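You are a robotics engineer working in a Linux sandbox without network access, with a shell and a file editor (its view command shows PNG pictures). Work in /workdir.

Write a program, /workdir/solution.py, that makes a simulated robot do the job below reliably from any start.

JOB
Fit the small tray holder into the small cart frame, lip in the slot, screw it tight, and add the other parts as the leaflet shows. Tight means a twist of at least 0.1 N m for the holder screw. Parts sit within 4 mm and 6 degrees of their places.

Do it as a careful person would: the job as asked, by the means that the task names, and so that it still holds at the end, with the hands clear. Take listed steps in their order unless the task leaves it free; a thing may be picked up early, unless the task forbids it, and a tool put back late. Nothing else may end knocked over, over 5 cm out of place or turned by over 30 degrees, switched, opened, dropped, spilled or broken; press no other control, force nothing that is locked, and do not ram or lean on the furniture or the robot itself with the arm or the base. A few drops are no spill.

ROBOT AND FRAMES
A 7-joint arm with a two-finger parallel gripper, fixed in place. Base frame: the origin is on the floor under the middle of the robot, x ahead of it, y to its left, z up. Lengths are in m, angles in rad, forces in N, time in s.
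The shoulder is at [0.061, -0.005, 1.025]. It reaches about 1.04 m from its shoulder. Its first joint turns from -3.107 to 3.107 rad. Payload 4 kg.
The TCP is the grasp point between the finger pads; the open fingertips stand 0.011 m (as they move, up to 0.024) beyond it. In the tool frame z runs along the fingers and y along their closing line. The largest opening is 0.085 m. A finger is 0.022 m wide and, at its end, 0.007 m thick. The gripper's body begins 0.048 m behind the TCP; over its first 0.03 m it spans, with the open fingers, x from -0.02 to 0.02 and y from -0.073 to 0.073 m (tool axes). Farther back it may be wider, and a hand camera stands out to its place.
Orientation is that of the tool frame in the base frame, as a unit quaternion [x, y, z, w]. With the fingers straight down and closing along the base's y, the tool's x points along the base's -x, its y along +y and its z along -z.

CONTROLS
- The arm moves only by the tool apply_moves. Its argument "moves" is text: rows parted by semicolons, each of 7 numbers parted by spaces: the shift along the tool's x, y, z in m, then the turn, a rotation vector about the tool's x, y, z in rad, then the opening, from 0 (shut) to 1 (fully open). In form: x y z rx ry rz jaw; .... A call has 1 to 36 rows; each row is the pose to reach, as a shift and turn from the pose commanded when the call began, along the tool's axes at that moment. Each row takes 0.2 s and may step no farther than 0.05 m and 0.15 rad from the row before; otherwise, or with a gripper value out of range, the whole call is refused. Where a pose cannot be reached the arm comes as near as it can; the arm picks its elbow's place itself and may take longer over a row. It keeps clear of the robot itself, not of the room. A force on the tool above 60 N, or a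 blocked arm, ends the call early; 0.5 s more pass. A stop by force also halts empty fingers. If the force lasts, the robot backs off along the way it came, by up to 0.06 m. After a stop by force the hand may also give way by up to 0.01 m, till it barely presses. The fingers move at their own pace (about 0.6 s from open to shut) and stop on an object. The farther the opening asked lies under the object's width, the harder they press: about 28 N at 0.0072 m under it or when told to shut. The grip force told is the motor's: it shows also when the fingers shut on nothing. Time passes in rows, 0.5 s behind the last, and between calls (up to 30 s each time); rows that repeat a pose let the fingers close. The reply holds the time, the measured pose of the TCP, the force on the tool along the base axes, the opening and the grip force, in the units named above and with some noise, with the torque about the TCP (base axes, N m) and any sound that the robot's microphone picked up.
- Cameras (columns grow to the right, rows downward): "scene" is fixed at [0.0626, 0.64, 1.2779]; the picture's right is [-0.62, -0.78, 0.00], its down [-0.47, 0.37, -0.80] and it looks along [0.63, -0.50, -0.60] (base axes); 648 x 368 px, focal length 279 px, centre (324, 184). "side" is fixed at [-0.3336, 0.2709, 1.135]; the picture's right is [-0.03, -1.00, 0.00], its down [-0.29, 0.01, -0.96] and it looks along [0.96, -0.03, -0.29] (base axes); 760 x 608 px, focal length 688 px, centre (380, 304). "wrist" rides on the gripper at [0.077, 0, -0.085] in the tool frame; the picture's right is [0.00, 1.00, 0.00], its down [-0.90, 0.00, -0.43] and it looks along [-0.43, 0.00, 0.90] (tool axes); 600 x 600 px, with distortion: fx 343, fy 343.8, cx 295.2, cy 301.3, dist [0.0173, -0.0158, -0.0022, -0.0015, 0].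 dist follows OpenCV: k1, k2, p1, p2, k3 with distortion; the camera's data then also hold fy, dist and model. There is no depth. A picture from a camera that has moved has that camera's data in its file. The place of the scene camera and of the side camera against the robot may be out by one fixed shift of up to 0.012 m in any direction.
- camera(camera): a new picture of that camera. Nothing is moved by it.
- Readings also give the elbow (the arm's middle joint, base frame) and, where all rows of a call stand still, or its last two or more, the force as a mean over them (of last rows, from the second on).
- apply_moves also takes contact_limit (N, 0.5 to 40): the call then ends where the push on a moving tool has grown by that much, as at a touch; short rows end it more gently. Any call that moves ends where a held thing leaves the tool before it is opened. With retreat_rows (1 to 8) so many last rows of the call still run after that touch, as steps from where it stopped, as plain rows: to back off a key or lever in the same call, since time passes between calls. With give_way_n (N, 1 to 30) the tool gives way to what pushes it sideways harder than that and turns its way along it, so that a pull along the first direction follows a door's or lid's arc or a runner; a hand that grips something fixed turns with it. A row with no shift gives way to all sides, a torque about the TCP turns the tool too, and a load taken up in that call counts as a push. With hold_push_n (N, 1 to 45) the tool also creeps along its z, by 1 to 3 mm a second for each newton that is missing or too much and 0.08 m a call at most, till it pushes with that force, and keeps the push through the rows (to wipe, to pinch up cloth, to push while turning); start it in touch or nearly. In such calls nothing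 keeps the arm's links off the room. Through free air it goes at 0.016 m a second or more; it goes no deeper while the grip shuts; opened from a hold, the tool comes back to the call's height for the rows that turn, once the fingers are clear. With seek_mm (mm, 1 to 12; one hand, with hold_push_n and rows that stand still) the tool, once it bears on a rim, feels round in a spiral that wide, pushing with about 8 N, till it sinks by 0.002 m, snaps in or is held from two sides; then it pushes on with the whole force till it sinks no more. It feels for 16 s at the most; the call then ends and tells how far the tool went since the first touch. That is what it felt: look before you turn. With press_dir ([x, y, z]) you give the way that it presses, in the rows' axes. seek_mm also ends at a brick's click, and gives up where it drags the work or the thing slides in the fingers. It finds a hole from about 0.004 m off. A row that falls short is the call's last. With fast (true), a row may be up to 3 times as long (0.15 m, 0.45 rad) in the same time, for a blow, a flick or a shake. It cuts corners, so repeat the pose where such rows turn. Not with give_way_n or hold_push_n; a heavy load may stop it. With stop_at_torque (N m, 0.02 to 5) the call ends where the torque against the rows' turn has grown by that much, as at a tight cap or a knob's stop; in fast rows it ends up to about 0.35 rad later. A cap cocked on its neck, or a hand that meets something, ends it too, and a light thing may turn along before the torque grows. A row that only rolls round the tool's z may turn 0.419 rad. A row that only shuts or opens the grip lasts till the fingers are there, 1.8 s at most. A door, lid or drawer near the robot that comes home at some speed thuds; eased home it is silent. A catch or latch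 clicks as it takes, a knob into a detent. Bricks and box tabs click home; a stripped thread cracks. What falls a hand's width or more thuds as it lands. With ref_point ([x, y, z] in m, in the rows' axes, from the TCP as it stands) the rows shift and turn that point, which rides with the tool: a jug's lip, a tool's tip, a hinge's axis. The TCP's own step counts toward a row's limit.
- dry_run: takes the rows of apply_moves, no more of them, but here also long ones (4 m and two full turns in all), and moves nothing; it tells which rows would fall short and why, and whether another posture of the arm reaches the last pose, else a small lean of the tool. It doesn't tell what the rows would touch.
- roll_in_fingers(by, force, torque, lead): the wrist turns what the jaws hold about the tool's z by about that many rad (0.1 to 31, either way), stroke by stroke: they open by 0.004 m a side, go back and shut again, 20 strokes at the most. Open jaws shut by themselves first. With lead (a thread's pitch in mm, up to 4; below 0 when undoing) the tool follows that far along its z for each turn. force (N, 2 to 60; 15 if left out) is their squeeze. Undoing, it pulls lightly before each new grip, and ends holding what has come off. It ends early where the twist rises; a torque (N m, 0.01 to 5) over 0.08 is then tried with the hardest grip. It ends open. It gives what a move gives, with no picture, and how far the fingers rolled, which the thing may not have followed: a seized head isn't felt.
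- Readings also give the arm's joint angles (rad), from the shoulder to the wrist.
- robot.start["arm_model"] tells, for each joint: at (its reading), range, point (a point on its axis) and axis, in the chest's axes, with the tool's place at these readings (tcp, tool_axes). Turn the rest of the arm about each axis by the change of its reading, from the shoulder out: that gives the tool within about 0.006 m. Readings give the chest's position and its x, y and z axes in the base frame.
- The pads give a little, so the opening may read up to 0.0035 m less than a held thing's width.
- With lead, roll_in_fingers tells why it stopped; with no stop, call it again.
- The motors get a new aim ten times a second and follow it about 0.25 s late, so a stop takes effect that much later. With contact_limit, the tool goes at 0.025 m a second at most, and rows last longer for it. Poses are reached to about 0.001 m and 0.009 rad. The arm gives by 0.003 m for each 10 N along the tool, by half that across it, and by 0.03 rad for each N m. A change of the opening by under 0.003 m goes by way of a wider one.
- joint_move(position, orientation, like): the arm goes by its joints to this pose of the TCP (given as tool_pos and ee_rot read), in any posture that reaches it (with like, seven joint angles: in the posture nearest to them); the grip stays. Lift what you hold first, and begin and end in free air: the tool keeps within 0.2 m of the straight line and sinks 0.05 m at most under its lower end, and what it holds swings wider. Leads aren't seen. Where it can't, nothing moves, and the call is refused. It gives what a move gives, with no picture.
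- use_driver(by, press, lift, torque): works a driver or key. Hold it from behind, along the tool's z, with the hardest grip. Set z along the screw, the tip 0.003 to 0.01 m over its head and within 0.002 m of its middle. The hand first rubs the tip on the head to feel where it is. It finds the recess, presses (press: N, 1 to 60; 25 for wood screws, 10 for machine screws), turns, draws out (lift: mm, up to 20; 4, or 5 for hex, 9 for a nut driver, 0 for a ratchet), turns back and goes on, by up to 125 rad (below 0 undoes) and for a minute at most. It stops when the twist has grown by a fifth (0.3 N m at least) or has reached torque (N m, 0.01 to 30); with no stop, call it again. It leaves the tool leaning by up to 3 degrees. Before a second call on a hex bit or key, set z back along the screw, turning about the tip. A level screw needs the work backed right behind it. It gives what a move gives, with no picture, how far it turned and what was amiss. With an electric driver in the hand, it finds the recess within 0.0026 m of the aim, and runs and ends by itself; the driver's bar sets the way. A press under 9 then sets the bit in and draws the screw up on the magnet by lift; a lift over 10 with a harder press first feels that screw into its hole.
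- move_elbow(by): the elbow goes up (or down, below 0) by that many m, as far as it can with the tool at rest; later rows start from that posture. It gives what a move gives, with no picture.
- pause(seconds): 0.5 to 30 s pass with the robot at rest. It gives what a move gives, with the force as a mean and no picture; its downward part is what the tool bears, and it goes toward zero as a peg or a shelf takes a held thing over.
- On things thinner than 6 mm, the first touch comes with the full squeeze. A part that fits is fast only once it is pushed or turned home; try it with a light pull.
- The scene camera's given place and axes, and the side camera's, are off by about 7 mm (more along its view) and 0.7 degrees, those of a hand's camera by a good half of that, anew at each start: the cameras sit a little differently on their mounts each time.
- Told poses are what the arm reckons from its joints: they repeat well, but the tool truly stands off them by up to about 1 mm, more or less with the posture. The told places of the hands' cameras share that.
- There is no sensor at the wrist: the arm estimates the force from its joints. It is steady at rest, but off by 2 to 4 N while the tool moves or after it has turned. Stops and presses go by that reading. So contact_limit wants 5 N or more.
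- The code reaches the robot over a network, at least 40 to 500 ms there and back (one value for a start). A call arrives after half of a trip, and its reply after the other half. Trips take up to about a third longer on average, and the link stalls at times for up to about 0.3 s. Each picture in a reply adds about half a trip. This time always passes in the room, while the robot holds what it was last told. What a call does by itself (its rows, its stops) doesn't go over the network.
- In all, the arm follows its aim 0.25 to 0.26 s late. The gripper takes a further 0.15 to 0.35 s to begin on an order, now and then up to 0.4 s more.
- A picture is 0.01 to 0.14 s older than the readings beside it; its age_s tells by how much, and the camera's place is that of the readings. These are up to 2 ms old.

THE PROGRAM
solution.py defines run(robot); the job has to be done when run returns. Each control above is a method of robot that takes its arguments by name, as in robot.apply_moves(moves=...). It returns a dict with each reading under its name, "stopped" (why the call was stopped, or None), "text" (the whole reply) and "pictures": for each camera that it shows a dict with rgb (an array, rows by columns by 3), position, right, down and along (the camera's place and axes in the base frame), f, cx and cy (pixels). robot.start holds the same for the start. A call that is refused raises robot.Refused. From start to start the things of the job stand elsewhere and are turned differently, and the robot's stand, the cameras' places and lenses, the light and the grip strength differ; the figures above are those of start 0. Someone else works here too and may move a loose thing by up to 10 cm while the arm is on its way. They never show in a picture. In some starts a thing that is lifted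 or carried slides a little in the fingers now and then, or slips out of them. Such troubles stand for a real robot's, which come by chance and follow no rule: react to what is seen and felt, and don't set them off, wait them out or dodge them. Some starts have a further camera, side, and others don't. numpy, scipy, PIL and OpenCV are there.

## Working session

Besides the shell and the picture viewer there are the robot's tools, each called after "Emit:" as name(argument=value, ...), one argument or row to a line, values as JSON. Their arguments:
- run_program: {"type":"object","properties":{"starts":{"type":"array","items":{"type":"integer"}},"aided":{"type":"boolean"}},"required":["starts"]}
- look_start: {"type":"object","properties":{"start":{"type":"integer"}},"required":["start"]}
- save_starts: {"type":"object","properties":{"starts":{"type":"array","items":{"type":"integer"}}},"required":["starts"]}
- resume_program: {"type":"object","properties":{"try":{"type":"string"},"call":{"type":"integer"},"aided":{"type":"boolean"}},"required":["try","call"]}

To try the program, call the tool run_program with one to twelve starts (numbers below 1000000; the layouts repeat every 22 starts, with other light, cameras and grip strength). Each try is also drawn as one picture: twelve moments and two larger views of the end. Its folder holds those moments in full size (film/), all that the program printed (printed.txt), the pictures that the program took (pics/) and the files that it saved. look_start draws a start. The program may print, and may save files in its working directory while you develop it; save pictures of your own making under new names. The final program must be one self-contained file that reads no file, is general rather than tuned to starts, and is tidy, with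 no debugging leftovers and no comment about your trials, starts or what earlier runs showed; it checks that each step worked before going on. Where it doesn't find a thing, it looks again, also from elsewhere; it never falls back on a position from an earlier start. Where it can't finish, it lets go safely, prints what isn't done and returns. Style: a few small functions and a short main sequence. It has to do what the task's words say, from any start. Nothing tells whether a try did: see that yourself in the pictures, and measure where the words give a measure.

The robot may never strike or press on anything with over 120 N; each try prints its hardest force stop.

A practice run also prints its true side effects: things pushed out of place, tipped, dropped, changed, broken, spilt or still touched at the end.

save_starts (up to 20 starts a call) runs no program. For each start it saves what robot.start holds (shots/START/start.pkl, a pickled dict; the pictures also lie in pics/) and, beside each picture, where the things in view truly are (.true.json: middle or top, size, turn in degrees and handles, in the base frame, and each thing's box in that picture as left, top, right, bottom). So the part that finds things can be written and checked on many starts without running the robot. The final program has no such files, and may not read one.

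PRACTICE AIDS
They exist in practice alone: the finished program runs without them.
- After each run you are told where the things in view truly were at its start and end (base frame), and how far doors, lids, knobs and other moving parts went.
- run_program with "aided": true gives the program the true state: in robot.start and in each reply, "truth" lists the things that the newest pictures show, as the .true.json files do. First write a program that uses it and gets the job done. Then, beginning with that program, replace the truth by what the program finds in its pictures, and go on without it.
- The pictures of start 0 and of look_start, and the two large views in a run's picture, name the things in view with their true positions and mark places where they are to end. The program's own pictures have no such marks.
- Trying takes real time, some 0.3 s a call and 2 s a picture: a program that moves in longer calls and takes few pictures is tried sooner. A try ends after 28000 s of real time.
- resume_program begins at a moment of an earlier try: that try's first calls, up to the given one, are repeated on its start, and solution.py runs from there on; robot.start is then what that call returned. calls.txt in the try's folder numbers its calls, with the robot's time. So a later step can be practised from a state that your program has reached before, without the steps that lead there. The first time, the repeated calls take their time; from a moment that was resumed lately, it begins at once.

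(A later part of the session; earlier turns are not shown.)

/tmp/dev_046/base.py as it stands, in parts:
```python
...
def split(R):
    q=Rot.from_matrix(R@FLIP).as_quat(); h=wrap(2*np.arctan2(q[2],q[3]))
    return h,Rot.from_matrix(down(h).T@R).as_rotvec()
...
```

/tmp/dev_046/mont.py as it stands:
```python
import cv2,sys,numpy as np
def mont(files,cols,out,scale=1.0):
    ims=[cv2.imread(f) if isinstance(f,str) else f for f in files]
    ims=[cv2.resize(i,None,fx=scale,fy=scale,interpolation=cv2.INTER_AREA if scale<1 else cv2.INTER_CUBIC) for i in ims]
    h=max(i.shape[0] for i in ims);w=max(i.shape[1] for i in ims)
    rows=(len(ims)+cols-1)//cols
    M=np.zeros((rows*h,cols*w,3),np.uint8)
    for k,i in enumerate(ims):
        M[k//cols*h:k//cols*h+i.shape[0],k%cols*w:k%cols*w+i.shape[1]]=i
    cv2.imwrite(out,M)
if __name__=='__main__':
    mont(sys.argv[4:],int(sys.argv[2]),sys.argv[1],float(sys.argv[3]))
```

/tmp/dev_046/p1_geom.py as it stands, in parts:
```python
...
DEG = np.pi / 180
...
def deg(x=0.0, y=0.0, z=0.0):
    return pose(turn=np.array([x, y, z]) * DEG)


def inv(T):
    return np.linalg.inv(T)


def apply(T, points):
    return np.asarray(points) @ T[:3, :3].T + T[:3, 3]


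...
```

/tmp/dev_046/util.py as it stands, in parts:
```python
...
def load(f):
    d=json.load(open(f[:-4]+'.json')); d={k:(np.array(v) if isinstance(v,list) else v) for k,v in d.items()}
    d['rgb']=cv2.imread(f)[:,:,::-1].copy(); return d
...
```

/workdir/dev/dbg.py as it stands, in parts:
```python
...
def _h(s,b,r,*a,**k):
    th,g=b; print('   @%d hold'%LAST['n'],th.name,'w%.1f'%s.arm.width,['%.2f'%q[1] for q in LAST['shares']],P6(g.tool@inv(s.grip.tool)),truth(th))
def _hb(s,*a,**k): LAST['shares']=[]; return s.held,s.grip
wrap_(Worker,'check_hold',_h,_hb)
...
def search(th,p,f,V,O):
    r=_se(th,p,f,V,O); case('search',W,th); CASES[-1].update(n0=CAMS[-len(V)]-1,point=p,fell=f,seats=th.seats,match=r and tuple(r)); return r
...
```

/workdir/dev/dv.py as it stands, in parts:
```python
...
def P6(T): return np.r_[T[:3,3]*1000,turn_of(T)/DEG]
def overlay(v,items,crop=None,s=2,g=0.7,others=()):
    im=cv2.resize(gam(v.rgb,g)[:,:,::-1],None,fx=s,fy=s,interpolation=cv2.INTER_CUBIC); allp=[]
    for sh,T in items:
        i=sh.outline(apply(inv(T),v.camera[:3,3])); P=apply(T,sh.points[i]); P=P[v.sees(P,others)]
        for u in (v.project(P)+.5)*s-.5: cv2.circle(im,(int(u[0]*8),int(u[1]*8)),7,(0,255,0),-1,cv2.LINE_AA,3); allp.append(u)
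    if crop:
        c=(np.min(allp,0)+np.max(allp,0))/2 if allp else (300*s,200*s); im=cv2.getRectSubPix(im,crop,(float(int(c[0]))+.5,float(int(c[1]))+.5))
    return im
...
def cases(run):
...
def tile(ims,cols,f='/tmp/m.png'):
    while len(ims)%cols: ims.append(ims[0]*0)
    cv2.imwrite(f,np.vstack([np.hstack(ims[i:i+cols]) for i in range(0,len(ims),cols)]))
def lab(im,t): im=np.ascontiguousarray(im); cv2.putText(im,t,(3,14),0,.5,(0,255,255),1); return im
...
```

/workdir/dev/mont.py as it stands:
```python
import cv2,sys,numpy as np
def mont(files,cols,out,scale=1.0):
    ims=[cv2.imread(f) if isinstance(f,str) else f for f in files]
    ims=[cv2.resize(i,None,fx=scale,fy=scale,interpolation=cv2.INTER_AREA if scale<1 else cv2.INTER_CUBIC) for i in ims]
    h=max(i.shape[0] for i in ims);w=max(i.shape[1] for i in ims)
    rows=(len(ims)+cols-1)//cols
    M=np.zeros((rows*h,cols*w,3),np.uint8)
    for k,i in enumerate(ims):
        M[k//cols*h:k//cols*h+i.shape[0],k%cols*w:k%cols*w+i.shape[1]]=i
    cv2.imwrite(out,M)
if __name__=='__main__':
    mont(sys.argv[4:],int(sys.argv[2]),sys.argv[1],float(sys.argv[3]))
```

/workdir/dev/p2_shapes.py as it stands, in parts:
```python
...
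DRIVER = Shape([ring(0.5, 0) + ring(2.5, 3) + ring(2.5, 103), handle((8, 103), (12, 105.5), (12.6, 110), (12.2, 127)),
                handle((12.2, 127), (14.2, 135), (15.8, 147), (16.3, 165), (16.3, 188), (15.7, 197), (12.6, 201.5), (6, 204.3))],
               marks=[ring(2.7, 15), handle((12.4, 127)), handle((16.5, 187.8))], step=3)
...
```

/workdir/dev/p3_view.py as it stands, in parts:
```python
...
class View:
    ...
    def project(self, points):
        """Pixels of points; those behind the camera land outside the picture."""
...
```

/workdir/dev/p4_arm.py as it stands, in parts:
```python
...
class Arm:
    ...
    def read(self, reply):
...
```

Emit:
run_program(
  starts=[44,45,46,47,48,49,50,51,52,54,55,56],
  aided=true,
)

```text
start 44: the program ran to its end; ended at 1159 s after 284 calls; force stops 0; side effects: none; picture: runs/049_start44/film.png
truly, at the start (base frame, m): small tray holder middle [0.283, 0.402, 0.769], turned -38.0 degrees; grease cup middle [0.605, 0.047, 0.755], turned 129.0 degrees; foil insert middle [0.787, -0.012, 0.756], turned 98.0 degrees; small drip tray middle [0.757, 0.229, 0.763], turned 154.0 degrees; drain strainer middle [0.521, 0.264, 0.754], turned -140.0 degrees; holder screw middle [0.598, 0.487, 0.751], turned 141.0 degrees; holder screw middle [0.592, 0.34, 0.751], turned -101.0 degrees; hose clip middle [0.468, 0.613, 0.757], turned 4.0 degrees
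truly, at the end (base frame, m): small tray holder middle [0.519, 0.297, 0.816], turned -45.0 degrees; grease cup middle [0.605, 0.047, 0.755], turned 129.0 degrees; foil insert middle [0.787, -0.012, 0.756], turned 98.0 degrees; small drip tray middle [0.757, 0.229, 0.763], turned 154.0 degrees; drain strainer middle [0.445, 0.516, 0.761], turned -108.0 degrees; holder screw middle [0.409, 0.27, 0.82], turned 132.0 degrees; holder screw middle [0.491, 0.188, 0.82], turned -108.0 degrees; hose clip middle [0.468, 0.613, 0.757], turned 4.0 degrees; cross screwdriver middle [0.586, 0.227, 0.829], turned 133.0 degrees; grease catcher leaflet middle [0.744, 0.545, 0.873], turned -45.0 degrees
END calls 284 ['@239 a screw does not get tight', '@254 the screwdriver does not sit as it should', '@263 the hand cannot get at the screwdriver', '@270 the hand cannot get at the screwdriver', '@277 the hand cannot get at the screwdriver', '@284 the hand cannot get at the screwdriver', 'CRASH']

start 45: the program ran to its end; ended at 1633 s after 534 calls; force stops 0; side effects: gc liner broken; picture: runs/049_start45/film.png
truly, at the start (base frame, m): small tray holder middle [0.482, 0.229, 0.769], turned 92.0 degrees; grease cup middle [0.456, -0.266, 0.755], turned 25.0 degrees; foil insert middle [0.507, -0.518, 0.756], turned 20.0 degrees; small drip tray middle [0.725, -0.398, 0.763], turned -104.0 degrees; drain strainer middle [0.675, 0.372, 0.754], turned -57.0 degrees; holder screw middle [0.511, 0.08, 0.751], turned 129.0 degrees; holder screw middle [0.631, 0.014, 0.751], turned -120.0 degrees; hose clip middle [0.652, -0.021, 0.757], turned -89.0 degrees; cross screwdriver middle [0.51, 0.394, 0.755], turned 25.0 degrees
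truly, at the end (base frame, m): small tray holder middle [0.577, -0.056, 0.816], turned -90.0 degrees; grease cup middle [0.579, -0.056, 0.776], turned -90.0 degrees; foil insert middle [0.585, -0.506, 0.756], turned 21.0 degrees; small drip tray middle [0.725, -0.398, 0.763], turned -104.0 degrees; drain strainer middle [0.675, 0.372, 0.754], turned -57.0 degrees; holder screw middle [0.48, -0.114, 0.82], turned -31.0 degrees; holder screw middle [0.48, 0.002, 0.82], turned 80.0 degrees; hose clip middle [0.679, 0.201, 0.762], turned -60.0 degrees; grease catcher leaflet middle [0.88, 0.025, 0.873], turned -94.0 degrees
END calls 534 ['@264 the screwdriver does not sit as it should', '@347 the foil insert left the fingers', '@394 the foil insert is not where it was', '@424 the foil insert left the fingers', '@479 the foil insert left the fingers', '@534 the foil insert left the fingers', 'CRASH']

start 46: the program ran to its end; ended at 600 s after 231 calls; force stops 0; side effects: none; picture: runs/049_start46/film.png
truly, at the start (base frame, m): small tray holder middle [0.331, 0.285, 0.769], turned -41.0 degrees; grease cup middle [0.521, 0.148, 0.755], turned 139.0 degrees; foil insert middle [0.802, -0.247, 0.756], turned -121.0 degrees; small drip tray middle [0.779, -0.035, 0.763], turned -48.0 degrees; drain strainer middle [0.655, 0.148, 0.754], turned 74.0 degrees; holder screw middle [0.506, 0.255, 0.751], turned 135.0 degrees; holder screw middle [0.514, 0.289, 0.751], turned -80.0 degrees; hose clip middle [0.417, 0.392, 0.749], turned 66.0 degrees; cross screwdriver middle [0.222, 0.392, 0.755], turned 50.0 degrees
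truly, at the end (base frame, m): small tray holder middle [0.431, 0.305, 0.79], turned -8.0 degrees; grease cup middle [0.483, 0.573, 0.755], turned 139.0 degrees; foil insert middle [0.802, -0.247, 0.756], turned -121.0 degrees; small drip tray middle [0.779, -0.035, 0.763], turned -48.0 degrees; drain strainer middle [0.515, 0.375, 0.761], turned 136.0 degrees; holder screw middle [0.506, 0.255, 0.751], turned 135.0 degrees; holder screw middle [0.514, 0.289, 0.751], turned -80.0 degrees; hose clip middle [0.365, 0.416, 0.749], turned -28.0 degrees; grease catcher leaflet middle [0.742, 0.421, 0.873], turned -45.0 degrees
END calls 231 ['@114 stopped in row 8: the held thing left the tool; the commande', '@115 the tray holder left the fingers', '@230 the tray holder is not to be seen']

start 47: the program ran to its end; ended at 1288 s after 446 calls; force stops 0; side effects: none; picture: runs/049_start47/film.png
truly, at the start (base frame, m): small tray holder middle [0.48, -0.155, 0.769], turned -130.0 degrees; grease cup middle [0.086, -0.446, 0.755], turned 150.0 degrees; foil insert middle [-0.016, -0.617, 0.756], turned 131.0 degrees; small drip tray middle [0.224, -0.612, 0.763], turned 139.0 degrees; drain strainer middle [0.224, -0.287, 0.754], turned 119.0 degrees; holder screw middle [0.418, -0.379, 0.751], turned 159.0 degrees; holder screw middle [0.804, -0.347, 0.751], turned 142.0 degrees; hose clip middle [0.326, -0.354, 0.757], turned 76.0 degrees; cross screwdriver middle [0.67, -0.114, 0.755], turned -29.0 degrees
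truly, at the end (base frame, m): small tray holder middle [0.333, -0.412, 0.816], turned -135.0 degrees; grease cup middle [0.335, -0.414, 0.776], turned 45.0 degrees; foil insert middle [0.334, -0.415, 0.779], turned 45.0 degrees; small drip tray middle [0.335, -0.415, 0.83], turned -135.0 degrees; drain strainer middle [0.335, -0.415, 0.816], turned 121.0 degrees; holder screw middle [0.223, -0.385, 0.82], turned 53.0 degrees; holder screw middle [0.305, -0.303, 0.82], turned 68.0 degrees; hose clip middle [0.259, -0.489, 0.834], turned 45.0 degrees; grease catcher leaflet middle [0.561, -0.602, 0.873], turned -128.0 degrees
END calls 446 ['@84 the hose clip does not sit as it should']

start 48: the program ran to its end; ended at 1433 s after 459 calls; force stops 0; side effects: none; picture: runs/049_start48/film.png
truly, at the start (base frame, m): small tray holder middle [0.573, 0.07, 0.769], turned -89.0 degrees; grease cup middle [0.461, -0.251, 0.755], turned -79.0 degrees; foil insert middle [0.519, -0.562, 0.756], turned -109.0 degrees; small drip tray middle [0.699, -0.527, 0.763], turned -87.0 degrees; drain strainer middle [0.478, -0.063, 0.754], turned -55.0 degrees; holder screw middle [0.794, -0.074, 0.751], turned 134.0 degrees; holder screw middle [0.707, 0.203, 0.751], turned 43.0 degrees; hose clip middle [0.577, -0.222, 0.757], turned -122.0 degrees
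truly, at the end (base frame, m): small tray holder middle [0.627, -0.206, 0.816], turned -90.0 degrees; grease cup middle [0.63, -0.207, 0.776], turned -90.0 degrees; foil insert middle [0.629, -0.208, 0.779], turned -90.0 degrees; small drip tray middle [0.699, -0.527, 0.763], turned -87.0 degrees; drain strainer middle [0.478, -0.063, 0.754], turned -55.0 degrees; holder screw middle [0.53, -0.148, 0.82], turned -165.0 degrees; holder screw middle [0.53, -0.264, 0.82], turned -57.0 degrees; hose clip middle [0.729, 0.05, 0.762], turned -90.0 degrees; grease catcher leaflet middle [0.946, -0.14, 0.873], turned -93.0 degrees
END calls 459 ['@73 the hose clip does not go down into its place', '@101 the hose clip does not go down into its place', '@275 a pose is out of reach', '@328 a pose is out of reach', '@430 the foil insert is not where it was', '@459 the foil insert does not sit as it should', 'CRASH']

start 49: the program ran to its end; ended at 321 s after 117 calls; force stops 0; side effects: none; picture: runs/049_start49/film.png
truly, at the start (base frame, m): small tray holder middle [0.482, 0.101, 0.769], turned -166.0 degrees; grease cup middle [0.396, -0.292, 0.755], turned 109.0 degrees; foil insert middle [0.439, -0.527, 0.756], turned -156.0 degrees; small drip tray middle [0.638, -0.425, 0.763], turned -134.0 degrees; drain strainer middle [0.744, -0.053, 0.754], turned 73.0 degrees; holder screw middle [0.575, -0.224, 0.751], turned 175.0 degrees; holder screw middle [0.607, -0.111, 0.751], turned 22.0 degrees; hose clip middle [0.733, -0.171, 0.757], turned 101.0 degrees
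truly, at the end (base frame, m): small tray holder middle [0.482, 0.101, 0.769], turned -166.0 degrees; grease cup middle [0.396, -0.292, 0.755], turned 109.0 degrees; foil insert middle [0.439, -0.527, 0.756], turned -156.0 degrees; small drip tray middle [0.638, -0.425, 0.763], turned -134.0 degrees; drain strainer middle [0.744, -0.053, 0.754], turned 73.0 degrees; holder screw middle [0.575, -0.224, 0.751], turned 175.0 degrees; holder screw middle [0.618, 0.129, 0.744], turned -65.0 degrees; hose clip middle [0.733, -0.171, 0.757], turned 101.0 degrees; cross screwdriver middle [0.556, 0.29, 0.755], turned 13.0 degrees; grease catcher leaflet middle [0.906, -0.124, 0.873], turned -89.0 degrees
END calls 117 ['@48 stopped in row 9: the held thing left the tool; the commande', '@49 the second screw left the fingers', '@67 the fingers missed the second screw', '@87 the fingers missed the second screw', 'CRASH']

start 50: the program ran to its end; ended at 1236 s after 403 calls; force stops 0; side effects: none; picture: runs/049_start50/film.png
truly, at the start (base frame, m): small tray holder middle [0.446, 0.131, 0.769], turned -93.0 degrees; grease cup middle [0.512, -0.182, 0.755], turned 147.0 degrees; foil insert middle [0.394, -0.623, 0.756], turned -63.0 degrees; small drip tray middle [0.58, -0.512, 0.763], turned 9.0 degrees; drain strainer middle [0.719, 0.171, 0.754], turned -150.0 degrees; holder screw middle [0.697, -0.262, 0.751], turned -30.0 degrees; holder screw middle [0.721, 0.243, 0.751], turned -109.0 degrees; hose clip middle [0.678, -0.012, 0.757], turned 158.0 degrees; cross screwdriver middle [0.487, 0.283, 0.755], turned 7.0 degrees
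truly, at the end (base frame, m): small tray holder middle [0.527, -0.156, 0.816], turned -90.0 degrees; grease cup middle [0.53, -0.156, 0.776], turned 89.0 degrees; foil insert middle [0.531, -0.158, 0.779], turned -90.0 degrees; small drip tray middle [0.532, -0.156, 0.83], turned -90.0 degrees; drain strainer middle [0.531, -0.156, 0.816], turned 178.0 degrees; holder screw middle [0.43, -0.098, 0.82], turned -77.0 degrees; holder screw middle [0.43, -0.214, 0.82], turned 149.0 degrees; hose clip middle [0.529, -0.262, 0.834], turned 91.0 degrees; grease catcher leaflet middle [0.847, -0.177, 0.873], turned -88.0 degrees
END calls 403 ['@74 stopped in row 9: the held thing left the tool; the commande', '@75 the tray holder left the fingers', '@190 the screwdriver left the fingers']

start 51: the program ran to its end; ended at 1303 s after 455 calls; force stops 0; side effects: none; picture: runs/049_start51/film.png
truly, at the start (base frame, m): small tray holder middle [0.337, -0.144, 0.769], turned -87.0 degrees; grease cup middle [0.303, -0.65, 0.755], turned 65.0 degrees; foil insert middle [0.304, -0.828, 0.756], turned 102.0 degrees; small drip tray middle [0.532, -0.684, 0.763], turned 55.0 degrees; drain strainer middle [0.393, -0.465, 0.754], turned 7.0 degrees; holder screw middle [0.513, -0.405, 0.751], turned 123.0 degrees; holder screw middle [0.604, 0.032, 0.751], turned -74.0 degrees; hose clip middle [0.358, -0.361, 0.757], turned -158.0 degrees
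truly, at the end (base frame, m): small tray holder middle [0.426, -0.407, 0.816], turned -90.0 degrees; grease cup middle [0.429, -0.408, 0.776], turned 90.0 degrees; foil insert middle [0.431, -0.408, 0.779], turned 89.0 degrees; small drip tray middle [0.43, -0.406, 0.83], turned -89.0 degrees; drain strainer middle [0.43, -0.407, 0.816], turned 68.0 degrees; holder screw middle [0.33, -0.348, 0.82], turned -43.0 degrees; holder screw middle [0.33, -0.464, 0.82], turned -173.0 degrees; hose clip middle [0.429, -0.512, 0.834], turned -90.0 degrees
END calls 455 []

start 52: the program ran to its end; ended at 212 s after 94 calls; force stops 0; side effects: none; picture: runs/049_start52/film.png
truly, at the start (base frame, m): small tray holder middle [0.126, 0.472, 0.769], turned 70.0 degrees; grease cup middle [0.339, 0.337, 0.755], turned 150.0 degrees; foil insert middle [0.447, 0.098, 0.756], turned -152.0 degrees; small drip tray middle [0.627, 0.177, 0.763], turned 117.0 degrees; drain strainer middle [0.207, 0.787, 0.754], turned -117.0 degrees; holder screw middle [0.395, 0.423, 0.751], turned 65.0 degrees; holder screw middle [0.351, 0.447, 0.751], turned 25.0 degrees; hose clip middle [0.318, 0.666, 0.749], turned 73.0 degrees; grease catcher leaflet middle [0.604, 0.586, 0.873], turned -51.0 degrees
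truly, at the end (base frame, m): small tray holder middle [0.126, 0.472, 0.769], turned 70.0 degrees; grease cup middle [0.339, 0.337, 0.755], turned 150.0 degrees; foil insert middle [0.447, 0.098, 0.756], turned -152.0 degrees; small drip tray middle [0.627, 0.177, 0.763], turned 117.0 degrees; drain strainer middle [0.207, 0.787, 0.754], turned -117.0 degrees; holder screw middle [0.235, 0.655, 0.755], turned 94.0 degrees; holder screw middle [0.163, 0.623, 0.744], turned 95.0 degrees; hose clip middle [0.318, 0.666, 0.749], turned 73.0 degrees; cross screwdriver middle [0.058, 0.69, 0.755], turned 56.0 degrees; grease catcher leaflet middle [0.604, 0.586, 0.873], turned -51.0 degrees
END calls 94 ['@69 the second screw left the fingers', 'CRASH']

start 54: the program ran to its end; ended at 1074 s after 321 calls; force stops 0; side effects: none; picture: runs/049_start54/film.png
truly, at the start (base frame, m): small tray holder middle [0.406, 0.334, 0.769], turned -85.0 degrees; grease cup middle [0.37, -0.215, 0.755], turned 115.0 degrees; foil insert middle [0.32, -0.361, 0.756], turned -65.0 degrees; small drip tray middle [0.575, -0.264, 0.763], turned 178.0 degrees; drain strainer middle [0.622, 0.126, 0.754], turned 5.0 degrees; holder screw middle [0.327, 0.092, 0.751], turned 14.0 degrees; holder screw middle [0.488, 0.088, 0.751], turned 43.0 degrees; hose clip middle [0.745, 0.313, 0.757], turned 63.0 degrees
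truly, at the end (base frame, m): small tray holder middle [0.476, 0.044, 0.816], turned -90.0 degrees; grease cup middle [0.48, 0.043, 0.776], turned -90.0 degrees; foil insert middle [0.48, 0.045, 0.779], turned 90.0 degrees; small drip tray middle [0.48, 0.043, 0.83], turned -90.0 degrees; drain strainer middle [0.481, 0.043, 0.816], turned 6.0 degrees; holder screw middle [0.38, 0.102, 0.82], turned 4.0 degrees; holder screw middle [0.38, -0.014, 0.82], turned -62.0 degrees; hose clip middle [0.479, -0.062, 0.834], turned -90.0 degrees; grease catcher leaflet middle [0.818, 0.044, 0.873], turned -90.0 degrees
END calls 321 []

start 55: the program ran to its end; ended at 1114 s after 314 calls; force stops 0; side effects: none; picture: runs/049_start55/film.png
truly, at the start (base frame, m): small tray holder middle [0.478, 0.202, 0.769], turned -72.0 degrees; grease cup middle [0.428, -0.336, 0.755], turned -102.0 degrees; foil insert middle [0.602, -0.455, 0.756], turned -52.0 degrees; small drip tray middle [0.64, -0.282, 0.763], turned 170.0 degrees; drain strainer middle [0.636, -0.12, 0.754], turned -115.0 degrees; holder screw middle [0.645, -0.07, 0.751], turned 107.0 degrees; holder screw middle [0.775, 0.294, 0.751], turned -115.0 degrees; hose clip middle [0.636, 0.257, 0.757], turned 27.0 degrees
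truly, at the end (base frame, m): small tray holder middle [0.577, -0.057, 0.816], turned -90.0 degrees; grease cup middle [0.428, -0.336, 0.755], turned -102.0 degrees; foil insert middle [0.602, -0.455, 0.756], turned -52.0 degrees; small drip tray middle [0.639, -0.282, 0.763], turned 170.0 degrees; drain strainer middle [0.679, 0.151, 0.761], turned -56.0 degrees; holder screw middle [0.48, -0.114, 0.82], turned 69.0 degrees; holder screw middle [0.48, 0.002, 0.82], turned 165.0 degrees; hose clip middle [0.636, 0.257, 0.757], turned 27.0 degrees; cross screwdriver middle [0.731, -0.158, 0.761], turned -109.0 degrees; grease catcher leaflet middle [0.899, -0.081, 0.873], turned -94.0 degrees; liners carton middle [0.952, -0.496, 0.805], turned -88.0 degrees
END calls 314 ['@106 stopped in row 1: the held thing left the tool; the commande', '@107 the first screw left the fingers', '@275 the screwdriver cannot be put there as it is held', '@296 the screwdriver does not go down into its place', '@307 the screwdriver cannot be put back', '@314 the screwdriver cannot be put back', 'CRASH']

start 56: the program ran to its end; ended at 1203 s after 419 calls; force stops 0; side effects: none; picture: runs/049_start56/film.png
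truly, at the start (base frame, m): small tray holder middle [0.445, 0.185, 0.769], turned 87.0 degrees; grease cup middle [0.545, -0.139, 0.755], turned 151.0 degrees; foil insert middle [0.538, -0.561, 0.756], turned -97.0 degrees; small drip tray middle [0.458, -0.354, 0.763], turned -153.0 degrees; drain strainer middle [0.538, 0.046, 0.754], turned -108.0 degrees; holder screw middle [0.513, -0.046, 0.751], turned -127.0 degrees; holder screw middle [0.755, 0.229, 0.751], turned 50.0 degrees
truly, at the end (base frame, m): small tray holder middle [0.527, -0.106, 0.816], turned -90.0 degrees; grease cup middle [0.53, -0.106, 0.776], turned -90.0 degrees; foil insert middle [0.531, -0.108, 0.779], turned -91.0 degrees; small drip tray middle [0.53, -0.106, 0.83], turned -90.0 degrees; drain strainer middle [0.531, -0.106, 0.816], turned 165.0 degrees; holder screw middle [0.43, -0.164, 0.82], turned -24.0 degrees; hose clip middle [0.529, -0.212, 0.834], turned -90.0 degrees; grease catcher leaflet middle [0.862, -0.09, 0.873], turned -87.0 degrees
END calls 419 []
```

```bash
cd /workdir; for s in 49 52; do grep -B6 "^END" runs/049_start$s/log.txt | cut -c1-200 | head -8; done; echo == 44; sed -n '/== tighten/,/@263/p' runs/049_start44/log.txt | grep -v elbow | sed -n '8,60p' | sed -E "s/  */ /g; s/'//g" | cut -c1-260
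```

```text
   release at [-294.6   44.     2.8] y-30 t80.5
en = self.confirm(thing)
    if after: after(s,b,r,*a,**k)
  File "solution.py", line 1412, in <lambda>
    wrap_(Bench,'confirm',lambda s,b,r,th,*a,**k:print('   @%d confirm'%LAST['n'],th.name,'%.2f'%LAST['shares'][-1][1],'moved',P6(inv(b)@LAST['shares'][-1][0]),FP(th.pose),truth(th)),lambda s,th,*a,**
IndexError: list index out of range
END calls 117 cpu 85 ['@48 stopped in row 9: the held thing left the tool; the commande', '@49 the second screw left the fingers', '@67 the fingers missed the second screw', '@87 the fingers missed th
   release at [-319.7   29.8    4.7] y-165 t80.5
en = self.confirm(thing)
    if after: after(s,b,r,*a,**k)
  File "solution.py", line 1412, in <lambda>
    wrap_(Bench,'confirm',lambda s,b,r,th,*a,**k:print('   @%d confirm'%LAST['n'],th.name,'%.2f'%LAST['shares'][-1][1],'moved',P6(inv(b)@LAST['shares'][-1][0]),FP(th.pose),truth(th)),lambda s,th,*a,**
IndexError: list index out of range
END calls 94 cpu 41 ['@69 the second screw left the fingers', 'CRASH']
== 44
 release at [-537.3 56.9 6.1] y-23 t86.8
 @177 confirm screwdriver 0.91 moved [-0. -0.8 -0.1 0.1 0. -0. ] [-537. 56.7 4.7] y-23 t86.7 TRUE d[-1. 0. 4.4] t0
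 match screwdriver [-537.7 56.8 4.7] y-23 t86.7 0.95/0.42 alt [-350.3 -27.4 4.7] y160 t86.7 0.24/0.42 TRUE d[-0.5 -0.3 4.4] t0
 match screwdriver [-537.7 56.8 4.7] y-23 t86.7 0.95/0.42 alt [-350.3 -27.4 4.7] y160 t86.7 0.24/0.42 TRUE d[-0.5 -0.3 4.4] t0
 @185 SEEK screwdriver [-537.7 56.8 4.7] y-23 t86.7
 @185 pick screwdriver [-537.7 56.8 4.7] y-23 t86.7 roll/lean [39. -0. 52.] w 33
 @189 confirm screwdriver 0.90 moved [ 0. 0.8 0.8 0.2 0. -0. ] [-536.6 57.3 4.7] y-23 t86.7 TRUE d[-1.4 -0.3 4.4] t0
 w 33.2 f 30.9
 @199 hold screwdriver w33.2 [0.85, 0.72, 0.55, 0.62] [-0.5 0.4 -0.7 0.3 -0.2 0. ] TRUE d[ 4.2 0.4 -0.5] t87
 @199 over [106. 0. 0.] y180 t0.0 roll/lean [-67. 0. -34.]
 @201 hold screwdriver w33.2 [0.76, 0.64, 0.57, 0.72] [ 0.6 0.2 -0.1 0.1 -0.4 -0. ] TRUE d[ 4. 0.3 -0.3] t87
 base 0.82 [ 0.5 -0.2]
 release at [106.8 0.5 0.5] y180 t0.3
 @207 confirm screwdriver 0.77 moved [-2.8 -1.7 -0. -1.7 0.7 3.1] [108.8 1.7 -0. ] y-177 t1.9 TRUE d[ 3.8 -0.4 -0.1] t87
 @208 pick screwdriver [108.8 1.7 -0. ] y-177 t1.9 roll/lean [-65. 2. 1.] w 33
 @211 confirm screwdriver 0.71 moved [-0.1 1.5 0. 0.4 0.2 -1.2] [109. 0.3 -0. ] y-178 t1.6 TRUE d[ 4. 0.4 -0.1] t87
 w 32.9 f 30.4
 @218 hold screwdriver w32.9 [0.94, 0.94, 0.36, 0.44] [ 3.4 0.1 0.7 0. -1.3 4.6] TRUE d[ 2.1 3.4 -0.7] t88
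 @220 hold screwdriver w32.9 [0.89, 0.91, 0.38, 0.40] [-0.8 -0.2 0.2 -0.1 0.2 2.8] TRUE d[ 2.2 3.1 -0.7] t87
 base 0.92 [-0.4 -0.2]
 @222 use_driver [ 55.6 -115.1 263.9] [0.4, -0.4, -0.8] 0.0319 {stopped: the bit has left its recess, turned: 3.857}
 @225 hold screwdriver w31.9 [0.41, 0.44, 0.22, 0.66] [ 0. -0. 0. 0. 0. 0.] TRUE d[-2.4 -4.5 0.6] t95
 base 0.92 [ 0.1 -0.1]
 @227 use_driver [ 51.4 -110.9 243.6] [2.6, -2.1, -4.7] 0.0319 {stopped: the bit has slid off the head, turned: 0.0}
 @231 hold screwdriver w31.9 [0.83, 0.84, 0.34, 0.41] [ 4.6 -2.4 0.4 -0.8 -1.4 -2.6] TRUE d[ 3. 3.5 -0.5] t89
 base 0.93 [-0. 0.1]
 @233 use_driver [ 56.3 -113.1 261. ] [0.9, -2.1, -3.7] 0.0319 {stopped: the bit has slid off the head, turned: 0.367}
 @236 hold screwdriver w31.9 [0.84, 0.85, 0.31, 0.40] [ 1.9 -1.2 0.1 -0.4 -0.6 -0.7] TRUE d[ 2.4 2.7 -0.2] t88
 base 0.91 [ 0.2 -0. ]
 @238 use_driver [ 51.5 -117.4 264. ] [-1.6, 0.5, 2.4] 0.0319 {stopped: the bit has left its recess, turned: 2.74}
 @239 FAULT a screw does not get tight 
 @240 hold screwdriver w31.9 [0.42, 0.42, 0.21, 0.44] [ 0. -0. 0. -0. -0. 0.] TRUE d[-0.6 -2.3 -0.1] t87
 @243 hold screwdriver w31.9 [0.43, 0.43, 0.31, 0.47] [-0. 0. 0. -0. -0. 0.] TRUE d[-1.7 -0.4 -0.1] t92
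 @243 over [109. 0.2 -0. ] y-178 t1.6 roll/lean [-70. 0. 4.]
 @245 hold screwdriver w31.9 [0.50, 0.47, 0.22, 0.53] [-0. 0. 0. 0. 0. -0.] TRUE d[-1.8 -0.1 0.1] t92
 base 0.84 [-0. 0.1]
 release at [106.1 1.3 0.4] y-178 t1.6
 @253 confirm screwdriver 0.38 moved [30.6 21.9 2.8 5.9 -9.2 1.9] [109. 0.2 -0. ] y-178 t1.6 TRUE d[ -9.5 -1.6 -13.1] t114
 @254 FAULT the screwdriver does not sit as it should 
 match screwdriver None alt [109. -0.7 -0. ] y178 t1.6 0.18/0.40 
 match screwdriver [45.8 -0.2 0.5] y168 t28.3 0.84/0.30 alt [66.8 1.9 -8.7] y174 t21.4 0.42/0.30 TRUE d[ 3.7 -0.8 -1.4] t114
 @263 SEEK screwdriver [45.8 -0.2 0.5] y-12 t28.3
```

```bash
cd /workdir; sed -i "s/def _hb(s,\*a,\*\*k): LAST\['shares'\]=\[\];/def _hb(s,*a,**k): LAST['shares']=[(np.eye(4),0)];/; s/for q in LAST\['shares'\]\]/for q in LAST['shares'][1:]]/" dev/dbg.py; cat > dev/ud.py <<'E'
import glob,re,sys
for r in sorted(glob.glob('/workdir/runs/'+sys.argv[1])):
    try: L=open(r+'/log.txt').read().splitlines()
    except: continue
    o=[];f=''
    for i,l in enumerate(L):
        if l.startswith('   w '): f=l.split()[-1]
        if 'use_driver' in l and '[' in l:
            p=[float(x) for x in re.search(r'\[(.*?)\]',l)[1].split()]; s=re.search(r"'stopped': '(.*?)'",l); t=re.search(r"'turned': ([-\d.]+)",l)
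            if not o: o.append('f'+f)
            o.append('(%d,%d) %s %.1f'%(p[0]-58*(1 if p[0]>0 else -1),p[1]+99,(s[1][-14:] if s else None),float(t[1])))
    if o: print(r.split('/')[-1],' | '.join(o))
E
python dev/ud.py '04*'; grep use_driver runs/049_start47/log.txt | head -2
```

```text
042_start0 f28.0 | (-6,-5) None 5.3 | (1,0) wist has grown 0.3 | (-1,-13) wist has grown 0.3
042_start19 f20.8 | (-4,0) wist has grown 0.3 | (-3,0) wist has grown 2.9
042_start21 f20.3 | (-1,0) None 11.2 | (-3,0) None 4.6 | (0,-1) wist has grown 1.8 | (-4,-2) wist has grown 0.3
044_start2 f39.9 | (0,-7) wist has grown 0.3 | (-6,-7) wist has grown 0.3
046_start12 f20.4 | (-2,-3) wist has grown 0.3 | (-1,-3) wist has grown 0.3
046_start19 f21.3 | (0,-1) wist has grown 0.3 | (-1,-2) wist has grown 0.3
046_start2 f39.7 | (-2,-5) wist has grown 1.4 | (-5,-4) wist has grown 0.3
046_start8 f44.1 | (-2,-1) None 9.5 | (-1,-1) None 15.3 | (-1,-1) wist has grown 0.3 | (0,-2) wist has grown 1.5
046_start9 f40.4 | (0,-1) wist has grown 0.3 | (-2,-2) wist has grown 0.3
049_start44 f30.4 | (-2,-16) eft its recess 3.9 | (-6,-11) d off the head 0.0 | (-1,-14) d off the head 0.4 | (-6,-18) eft its recess 2.7
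049_start45 f21.0 | (3,-5) wist has grown 0.3 | (1,-9) wist has grown 0.3
049_start47 f32.5 | (-4,-4) wist has grown 0.3 | (-2,-3) wist has grown 0.3
049_start48 f23.8 | (-3,-1) wist has grown 0.6 | (-3,-2) wist has grown 0.3
049_start50 f43.0 | (-2,-2) wist has grown 0.3 | (-1,0) wist has grown 0.3
049_start51 f34.2 | (0,0) wist has grown 0.6 | (-4,-1) None 11.6 | (-2,-1) None 11.1 | (0,0) wist has grown 6.3
049_start54 f32.2 | (3,-1) wist has grown 0.4 | (2,-4) wist has grown 0.3
049_start55 f27.7 | (-2,-12) None 4.7 | (-2,-1) ound no recess 0.0 | (2,4) wist has grown 0.3 | (-1,-9) wist has grown 0.3
049_start56 f38.2 | (-3,-5) wist has grown 0.3 | (-1,-6) wist has grown 0.3
    @263 use_driver [  53.9 -103.   267.5] [1.4, -0.3, -0.6] 0.0319 {'stopped': 'the twist has grown', 'turned': 0.332}
    @270 use_driver [ -60.1 -102.3  267.5] [1.4, -1.6, -0.8] 0.0319 {'stopped': 'the twist has grown', 'turned': 0.332}
```

```bash
cd /workdir; cat > dev/yaw.py <<'E'
import glob,sys,pickle,numpy as np
for r in sorted(glob.glob('/workdir/runs/'+sys.argv[1])):
    try: C=pickle.load(open(r+'/cases.pkl','rb'))
    except: continue
    U=[int(l.split()[0]) for l in open(r+'/calls.txt') if 'use_driver' in l]
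    if not U: continue
    S={1:[],-1:[]}
    for c in C:
        F=np.linalg.inv(c['poses'][0])
        for t in c['truth'] or []:
            p=(F@np.r_[t['centre'],1])*1000
            if 'r screw' in t['name'] and abs(abs(p[0])-58)<4 and abs(p[1]+99)<4 and p[2]<83:
                L=S[int(np.sign(p[0]))]
                if not L or abs(L[-1][1]-t['yaw'])>1.5: L.append((c['n'],t['yaw']))
    print(r.split('/')[-1],U,*[[(n,int((L[0][1]-y+90)%360-90)) for n,y in L[1:]] for L in S.values()])
E
python dev/yaw.py '04*'
```

```text
040_start13 [184, 191] [] []
041_start13 [184, 191] [] []
042_start0 [225, 230, 239] [(235, 35)] [(243, 36)]
042_start19 [204, 212] [(208, 38)] [(216, -6)]
042_start21 [212, 217, 224, 231] [(222, 123), (227, 230)] [(234, 42)]
044_start2 [248, 256] [(252, 37)] [(262, 39)]
046_start12 [218, 226] [(221, 35)] [(230, 37)]
046_start19 [199, 208] [(204, 34)] [(211, 39)]
046_start2 [234, 241] [(237, 36)] [(244, 40)]
046_start8 [237, 242, 247, 255] [(251, 77)] [(259, 111)]
046_start9 [219, 226] [(222, 35)] [(230, 35)]
049_start44 [222, 227, 233, 238] [] []
049_start45 [241, 249] [(245, 37)] [(254, 39)]
049_start47 [263, 270] [(266, 36)] [(274, 41)]
049_start48 [300, 307] [(303, 42)] [(310, 32)]
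049_start50 [236, 243] [(239, 41)] [(246, 42)]
049_start51 [246, 253, 260, 266] [(249, 42)] [(271, 31)]
049_start54 [179, 188] [(183, 35)] [(192, 39)]
049_start55 [223, 230, 237, 247] [(243, 35)] [(251, 40)]
049_start56 [232, 240] [(236, 41)] [(243, 40)]
```

```bash
cd /workdir; grep -A1 -B3 "@212 use_driver" runs/042_start19/log.txt | cut -c1-170; grep roll_in runs/042_start19/log.txt | cut -c1-200; cat > /tmp/t.py <<'E'
exec(open('/workdir/dev/dv.py').read())
ims=[]
for run,ns in (('049_start44',(220,225,231,236)),('049_start47',(261,268)),('049_start51',(251,258))):
  for c in cases(run):
    if c.n in ns:
        v=c.view(); im=overlay(v,[(DRIVER,c.T)],s=3); u=v.project(apply(c.T,[0,0,.02]))*3
        ims.append(lab(cv2.getRectSubPix(im,(240,360),(float(u[0]),float(u[1])+60)),'%d'%c.n)); print(c.n,P6(inv(c.tool)@deg(x=180))[:3],inv(c.tool)[:3,2]/DEG,(inv(c.F)@c.at)[:3,0])
tile(ims,4)
E
python /tmp/t.py
```

```text
   @208 hold screwdriver w32.5 ['0.81', '0.81', '0.82', '0.37', '0.31'] [ 0.2 -0.  -0.   0.  -0.   0. ]  TRUE d[ 2.3  4.1 -0.8] t87
   @210 hold screwdriver w32.5 ['0.82', '0.84', '0.85', '0.39', '0.35'] [-0.1 -0.5 -0.  -0.1  0.   0. ]  TRUE d[ 2.6  3.7 -0.7] t87
   @210 confirm frame 0.94 moved [ 0.2  0.1  0.   0.   0.  -0.1] [0. 0. 0.] y0 t0.0 
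    @212 use_driver [-61.6 -98.1 267.2] [1.2, 1.5, 1.0] 0.0319 {'stopped': 'the twist has grown', 'turned': 2.862}
  @213 place [106.3  -0.4   0. ] y150 t0.0 roll/lean [-88.  -1.   1.]
    @105 roll_in_fingers [-57.6 -97.7 115.8] [0.6, 0.3, 1.9] 0.0165 {'fingers rolled': 13.998, 'strokes': 6}
    @106 roll_in_fingers [-57.4 -98.6 114.8] [-0.9, 2.5, 3.7] 0.0176 {'fingers rolled': 11.537, 'strokes': 7}
    @107 roll_in_fingers [-56.2 -97.4 115.8] [0.1, 0.3, 1.0] 0.0 {'stopped': 'the grip shut on nothing', 'fingers rolled': 5.934, 'strokes': 3}
    @139 roll_in_fingers [ 58.8 -98.1 116.3] [1.2, 2.3, 0.5] 0.0176 {'fingers rolled': 13.998, 'strokes': 6}
    @140 roll_in_fingers [ 58.8 -97.9 114.3] [1.4, 2.5, 1.0] 0.0176 {'fingers rolled': 13.998, 'strokes': 6}
    @141 roll_in_fingers [ 58.5 -98.8 112.5] [1.3, 2.9, 0.6] 0.0176 {'fingers rolled': 10.14, 'strokes': 5}
    @142 roll_in_fingers [ 58.  -98.7 112.1] [0.2, 1.8, -0.4] 0.0176 {'stopped': 'the twist at the wrist rose to the torque asked for', 'fingers rolled': 0.035, 'strokes': 2}
220 [ -3.33   0.1  179.56] [  1.3   -0.06 -57.28] [0.57 0.82 0.02]
225 [ -2.54  -0.19 179.38] [  1.09   0.08 -57.29] [0.61 0.79 0.02]
231 [ -2.54  -0.19 179.38] [  1.09   0.08 -57.29] [0.6  0.8  0.02]
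236 [ -7.45  -2.   178.89] [  2.58   0.7  -57.23] [0.56 0.83 0.04]
261 [ -1.94  -0.78 179.45] [  0.77   0.33 -57.29] [0.51 0.86 0.02]
268 [ -0.53  -0.31 179.28] [  0.09   0.18 -57.3 ] [0.03 1.   0.  ]
251 [ -1.82  -0.15 180.19] [  0.48  -0.09 -57.29] [0.89 0.46 0.01]
258 [ -2.31   0.47 179.89] [  0.56  -0.21 -57.29] [0.9  0.44 0.02]
```

View /tmp/m.png

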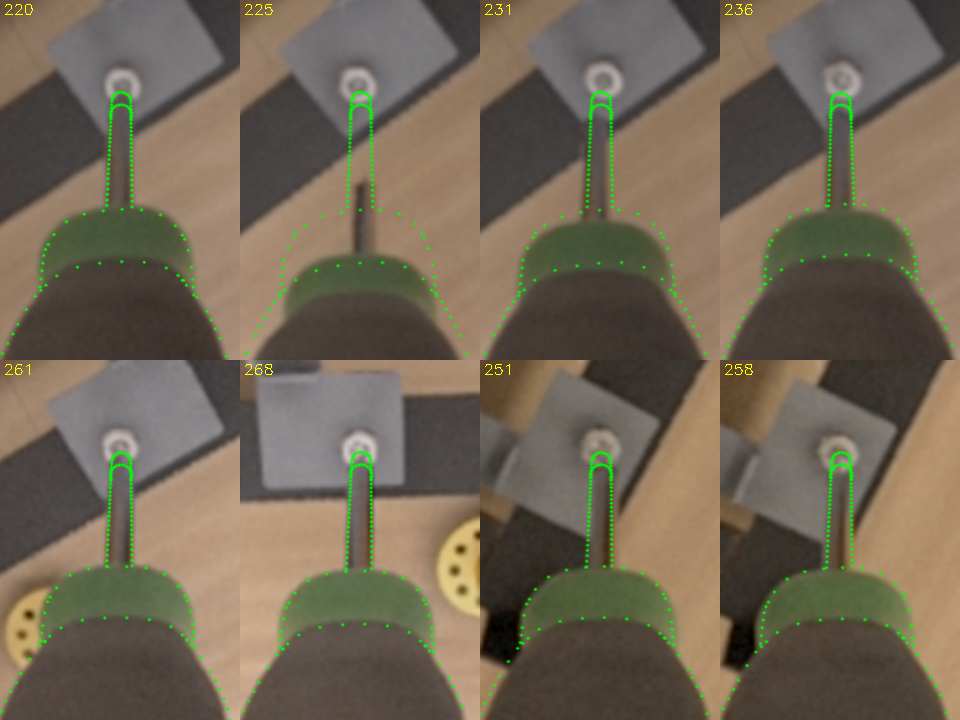

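```bash
cd /workdir; cat > /tmp/t.py <<'E'
exec(open('/workdir/dev/dv.py').read())
import re
for r in sorted(glob.glob('runs/04[2-9]*')):
    L=[l for l in open(r+'/log.txt') if 'use_driver [' in l]
    if not L: continue
    C=[NS(**c) for c in pickle.load(open(r+'/cases.pkl','rb'))]; o=[]
    for l in L:
        n=int(re.search(r'@(\d+)',l)[1]); c=[c for c in C if c.n<n and c.kind=='hold'][-1]; p=np.array([float(x) for x in re.search(r'\[(.*?)\]',l)[1].split()])
        t=[t for t in c.truth if 'driver' in t['name']]
        if not t: continue
        X=(inv(c.poses[0])@c.at)[:3,:3]; d=(p-[58*np.sign(p[0]),-99,0])@X; tc=apply(inv(c.at),t[0]['centre'])*1000
        o.append('tip(%.1f,%.1f) tr(%.1f,%.1f) -> (%d,%d) %s'%(*(inv(c.tool)[:2,3]*1000),tc[0],tc[1],*((p-[58*np.sign(p[0]),-99,p[2]])@X)[:2],'ok' if 'twist' in l else 'BAD'))
    print(r[6:8],r[14:],' | '.join(o[:3]))
E
python /tmp/t.py; grep -h use_driver runs/03[2-9]*/printed.txt | head -3 | cut -c1-300; grep -l "use_driver" runs/03*/solution.py | tr '\n' ' '
```

```text
42 0 tip(-2.3,0.8) tr(4.3,1.4) -> (-7,-2) BAD | tip(-2.3,0.8) tr(-0.2,0.8) -> (0,1) ok | tip(-13.1,-1.3) tr(-0.2,0.9) -> (-13,-1) ok
42 19 tip(-2.0,-2.7) tr(4.2,-1.0) -> (-3,-3) ok | tip(-2.0,-2.7) tr(3.7,-0.6) -> (-1,-3) ok
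42 21 tip(0.2,-0.1) tr(4.0,-0.1) -> (0,-1) BAD | tip(0.2,-0.1) tr(4.0,0.1) -> (-2,-2) BAD | tip(0.2,-0.1) tr(3.5,-0.2) -> (-1,0) ok
44 2 tip(-1.9,3.1) tr(2.3,0.9) -> (-6,3) ok | tip(-7.0,0.8) tr(1.1,0.4) -> (-10,-1) ok
46 12 tip(-0.5,0.9) tr(4.6,1.0) -> (-4,0) ok | tip(-2.4,0.4) tr(3.3,0.3) -> (-3,-1) ok
46 19 tip(-0.7,0.4) tr(4.7,-0.2) -> (-1,0) ok | tip(-1.5,-0.0) tr(3.4,-0.7) -> (-2,0) ok
46 2 tip(-1.5,1.9) tr(3.2,1.0) -> (-6,0) ok | tip(-6.2,-0.2) tr(1.3,0.4) -> (-6,-1) ok
46 8 tip(-1.9,-0.6) tr(5.4,-0.5) -> (-1,-2) BAD | tip(-0.8,-0.9) tr(4.2,0.4) -> (-1,-1) BAD | tip(-3.4,-0.2) tr(3.8,0.1) -> (-1,-1) ok
46 9 tip(-0.9,0.8) tr(3.5,0.3) -> (-1,0) ok | tip(-1.7,0.7) tr(2.9,0.5) -> (-3,-1) ok
49 44 tip(-3.3,0.1) tr(3.2,0.0) -> (-14,7) BAD | tip(-2.5,-0.2) tr(-5.6,0.8) -> (-13,2) BAD | tip(-2.5,-0.2) tr(1.8,-0.5) -> (-12,7) BAD
49 45 tip(-3.1,3.1) tr(2.7,2.2) -> (-5,3) ok | tip(-7.0,1.5) tr(1.2,1.0) -> (-9,1) ok
49 47 tip(-1.9,-0.8) tr(3.6,-0.6) -> (-5,-1) ok | tip(-0.5,-0.3) tr(3.8,0.1) -> (-3,-2) ok
49 48 tip(-2.1,-1.4) tr(-4.5,-0.2) -> (-2,-2) ok | tip(-3.8,-1.1) tr(-4.6,-0.5) -> (-3,-1) ok
49 50 tip(-1.6,-0.2) tr(3.0,0.2) -> (-3,-1) ok | tip(-1.7,-0.4) tr(2.7,0.7) -> (0,-1) ok
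49 51 tip(0.4,0.3) tr(3.3,1.5) -> (0,0) ok | tip(-1.8,-0.1) tr(2.0,1.1) -> (-4,0) BAD | tip(-2.3,0.5) tr(1.3,1.0) -> (-2,0) BAD
49 54 tip(-1.2,3.2) tr(2.6,1.5) -> (-1,3) ok | tip(-2.7,2.3) tr(2.3,0.5) -> (-5,0) ok
49 55 tip(2.4,2.3) tr(4.8,1.1) -> (-12,-2) BAD | tip(4.4,1.9) tr(1.9,-0.3) -> (-1,-2) BAD | tip(-0.8,-0.5) tr(2.2,-0.4) -> (3,2) ok
49 56 tip(-2.6,-1.0) tr(2.9,0.3) -> (-6,0) ok | tip(-4.2,-1.3) tr(2.1,0.1) -> (-6,-1) ok
  @182 REFUSED use_driver null is not a number from 0 to 20
    @183 use_driver [  57.1 -103.2  268.5] [-0.7, -1.0, 2.2] 0.0324 {'stopped': 'the twist has grown', 'turned': 1.449}
END calls 184 cpu 1 ['@182 refused use_driver']
runs/030_start13/solution.py runs/030_start17/solution.py runs/031_start13/solution.py runs/032_start13/solution.py runs/033_start13/solution.py runs/034_start13/solution.py runs/035_start13/solution.py runs/036_start13/solution.py runs/037_start13/solution.py runs/038_start13/solution.py runs/039_start13/solution.py 
```

```bash
cd /workdir; cat > dev/rf.py <<'E'
import glob,re,sys
for r in sorted(glob.glob('/workdir/runs/'+sys.argv[1])):
    try: L=open(r+'/log.txt').read().splitlines()
    except: continue
    o=''
    for i,l in enumerate(L):
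        if 'roll_in_fingers [' in l:
            if L[i-1].startswith('   w '): o+=' || f'+L[i-1].split()[-1]
            p=[float(x) for x in re.search(r'\[(.*?)\]',l)[1].split()]; s=re.search(r"'stopped': '(.*?)'",l); t=re.search(r"rolled': ([-\d.]+)",l)
            o+=' %.0f:%.1f'%(float(t[1]),p[2])+(' '+s[1][4:24] if s else '')
    if o: print(r.split('/')[-1][1:3],r.split('start')[-1],o)
E
python dev/rf.py '04[2-9]*'
```

```text
42 0  || f28.0 14:114.9 14:112.9 9:111.2 twist at the wrist r || f28.4 14:115.5 14:113.2 10:111.1 twist at the wrist r
42 19  || f20.4 14:115.8 12:114.8 6:115.8 grip shut on nothing || f20.1 14:116.3 14:114.3 10:112.5 0:112.1 twist at the wrist r
42 2  || f39.6 14:115.8 14:113.7 7:115.5 grip shut on nothing
42 21  || f21.0 14:114.3 14:111.8 9:111.9 1:111.7 twist at the wrist r || f21.1 14:112.2 2:111.1 twist at the wrist r
44 1  || f30.1 14:114.7 14:113.0 9:111.6 twist at the wrist r || f29.5 14:115.4 14:113.0 9:111.4 0:111.7 twist at the wrist r
44 2  || f39.6 14:114.6 14:112.7 10:111.3 twist at the wrist r || f40.1 14:115.1 14:113.2 9:111.3 twist at the wrist r
44 3  || f36.9 14:114.7 14:112.7 9:111.6 twist at the wrist r || f36.9 14:115.1 14:112.8 9:111.8 twist at the wrist r
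44 5  || f30.6 14:114.5 14:113.0 10:111.8 twist at the wrist r || f31.1 14:115.7 14:113.0 9:112.0 twist at the wrist r
44 6  || f30.0 14:114.4 14:112.6 9:111.4 twist at the wrist r || f29.5 14:114.9 14:112.1 9:111.7 twist at the wrist r
44 7  || f28.5 14:115.2 14:113.2 10:111.2 twist at the wrist r || f28.5 14:114.8 14:112.8 10:111.4 twist at the wrist r
44 8  || f43.8 14:114.8 14:112.5 9:111.0 twist at the wrist r || f43.4 14:115.8 14:112.9 9:111.7 twist at the wrist r
46 11  || f31.6 14:115.3 14:114.1 9:111.5 twist at the wrist r
46 12  || f20.8 14:115.6 14:113.0 10:111.6 twist at the wrist r || f20.7 14:116.0 14:113.0 10:111.5 twist at the wrist r
46 19  || f21.0 14:115.4 14:113.8 9:112.3 twist at the wrist r || f20.1 14:116.2 12:114.1 12:112.3 twist at the wrist r
46 2  || f39.9 14:114.3 14:112.3 9:111.5 twist at the wrist r || f39.7 14:115.2 14:113.2 9:112.0 twist at the wrist r
46 8  || f43.6 14:114.3 14:113.5 8:114.9 grip shut on nothing || f43.7 12:118.6 grip shut on nothing
46 9  || f39.0 14:115.3 14:112.9 10:111.2 twist at the wrist r || f40.2 14:115.1 14:112.6 9:111.5 twist at the wrist r
49 44  || f30.8 14:115.4 14:113.4 9:112.4 twist at the wrist r || f31.2 14:115.0 14:113.2 10:111.6 twist at the wrist r
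49 45  || f20.6 14:115.4 14:113.1 10:111.4 twist at the wrist r || f20.8 14:115.2 14:113.2 10:111.7 twist at the wrist r
49 47  || f32.6 14:115.8 14:113.7 9:111.5 twist at the wrist r || f32.8 14:115.6 14:113.7 9:111.7 twist at the wrist r
49 48  || f24.1 14:114.9 14:113.0 9:112.1 twist at the wrist r || f23.6 14:114.3 14:112.2 9:111.7 twist at the wrist r
49 50  || f42.8 14:115.4 14:113.2 9:111.5 twist at the wrist r || f42.7 14:115.1 14:113.1 9:111.7 twist at the wrist r
49 51  || f33.7 9:119.4 grip shut on nothing || f34.3 14:115.4 14:113.4 9:111.7 twist at the wrist r
49 54  || f31.8 14:114.6 14:112.6 10:111.4 twist at the wrist r || f31.5 14:114.9 14:113.6 10:111.5 twist at the wrist r
49 55  || f28.0 14:115.3 14:113.2 10:111.7 twist at the wrist r || f27.9 14:115.2 14:113.4 10:112.7 twist at the wrist r
49 56  || f38.6 14:115.9 14:113.3 10:111.2 twist at the wrist r || f38.9 14:116.1 14:113.1 10:111.2 twist at the wrist r
```

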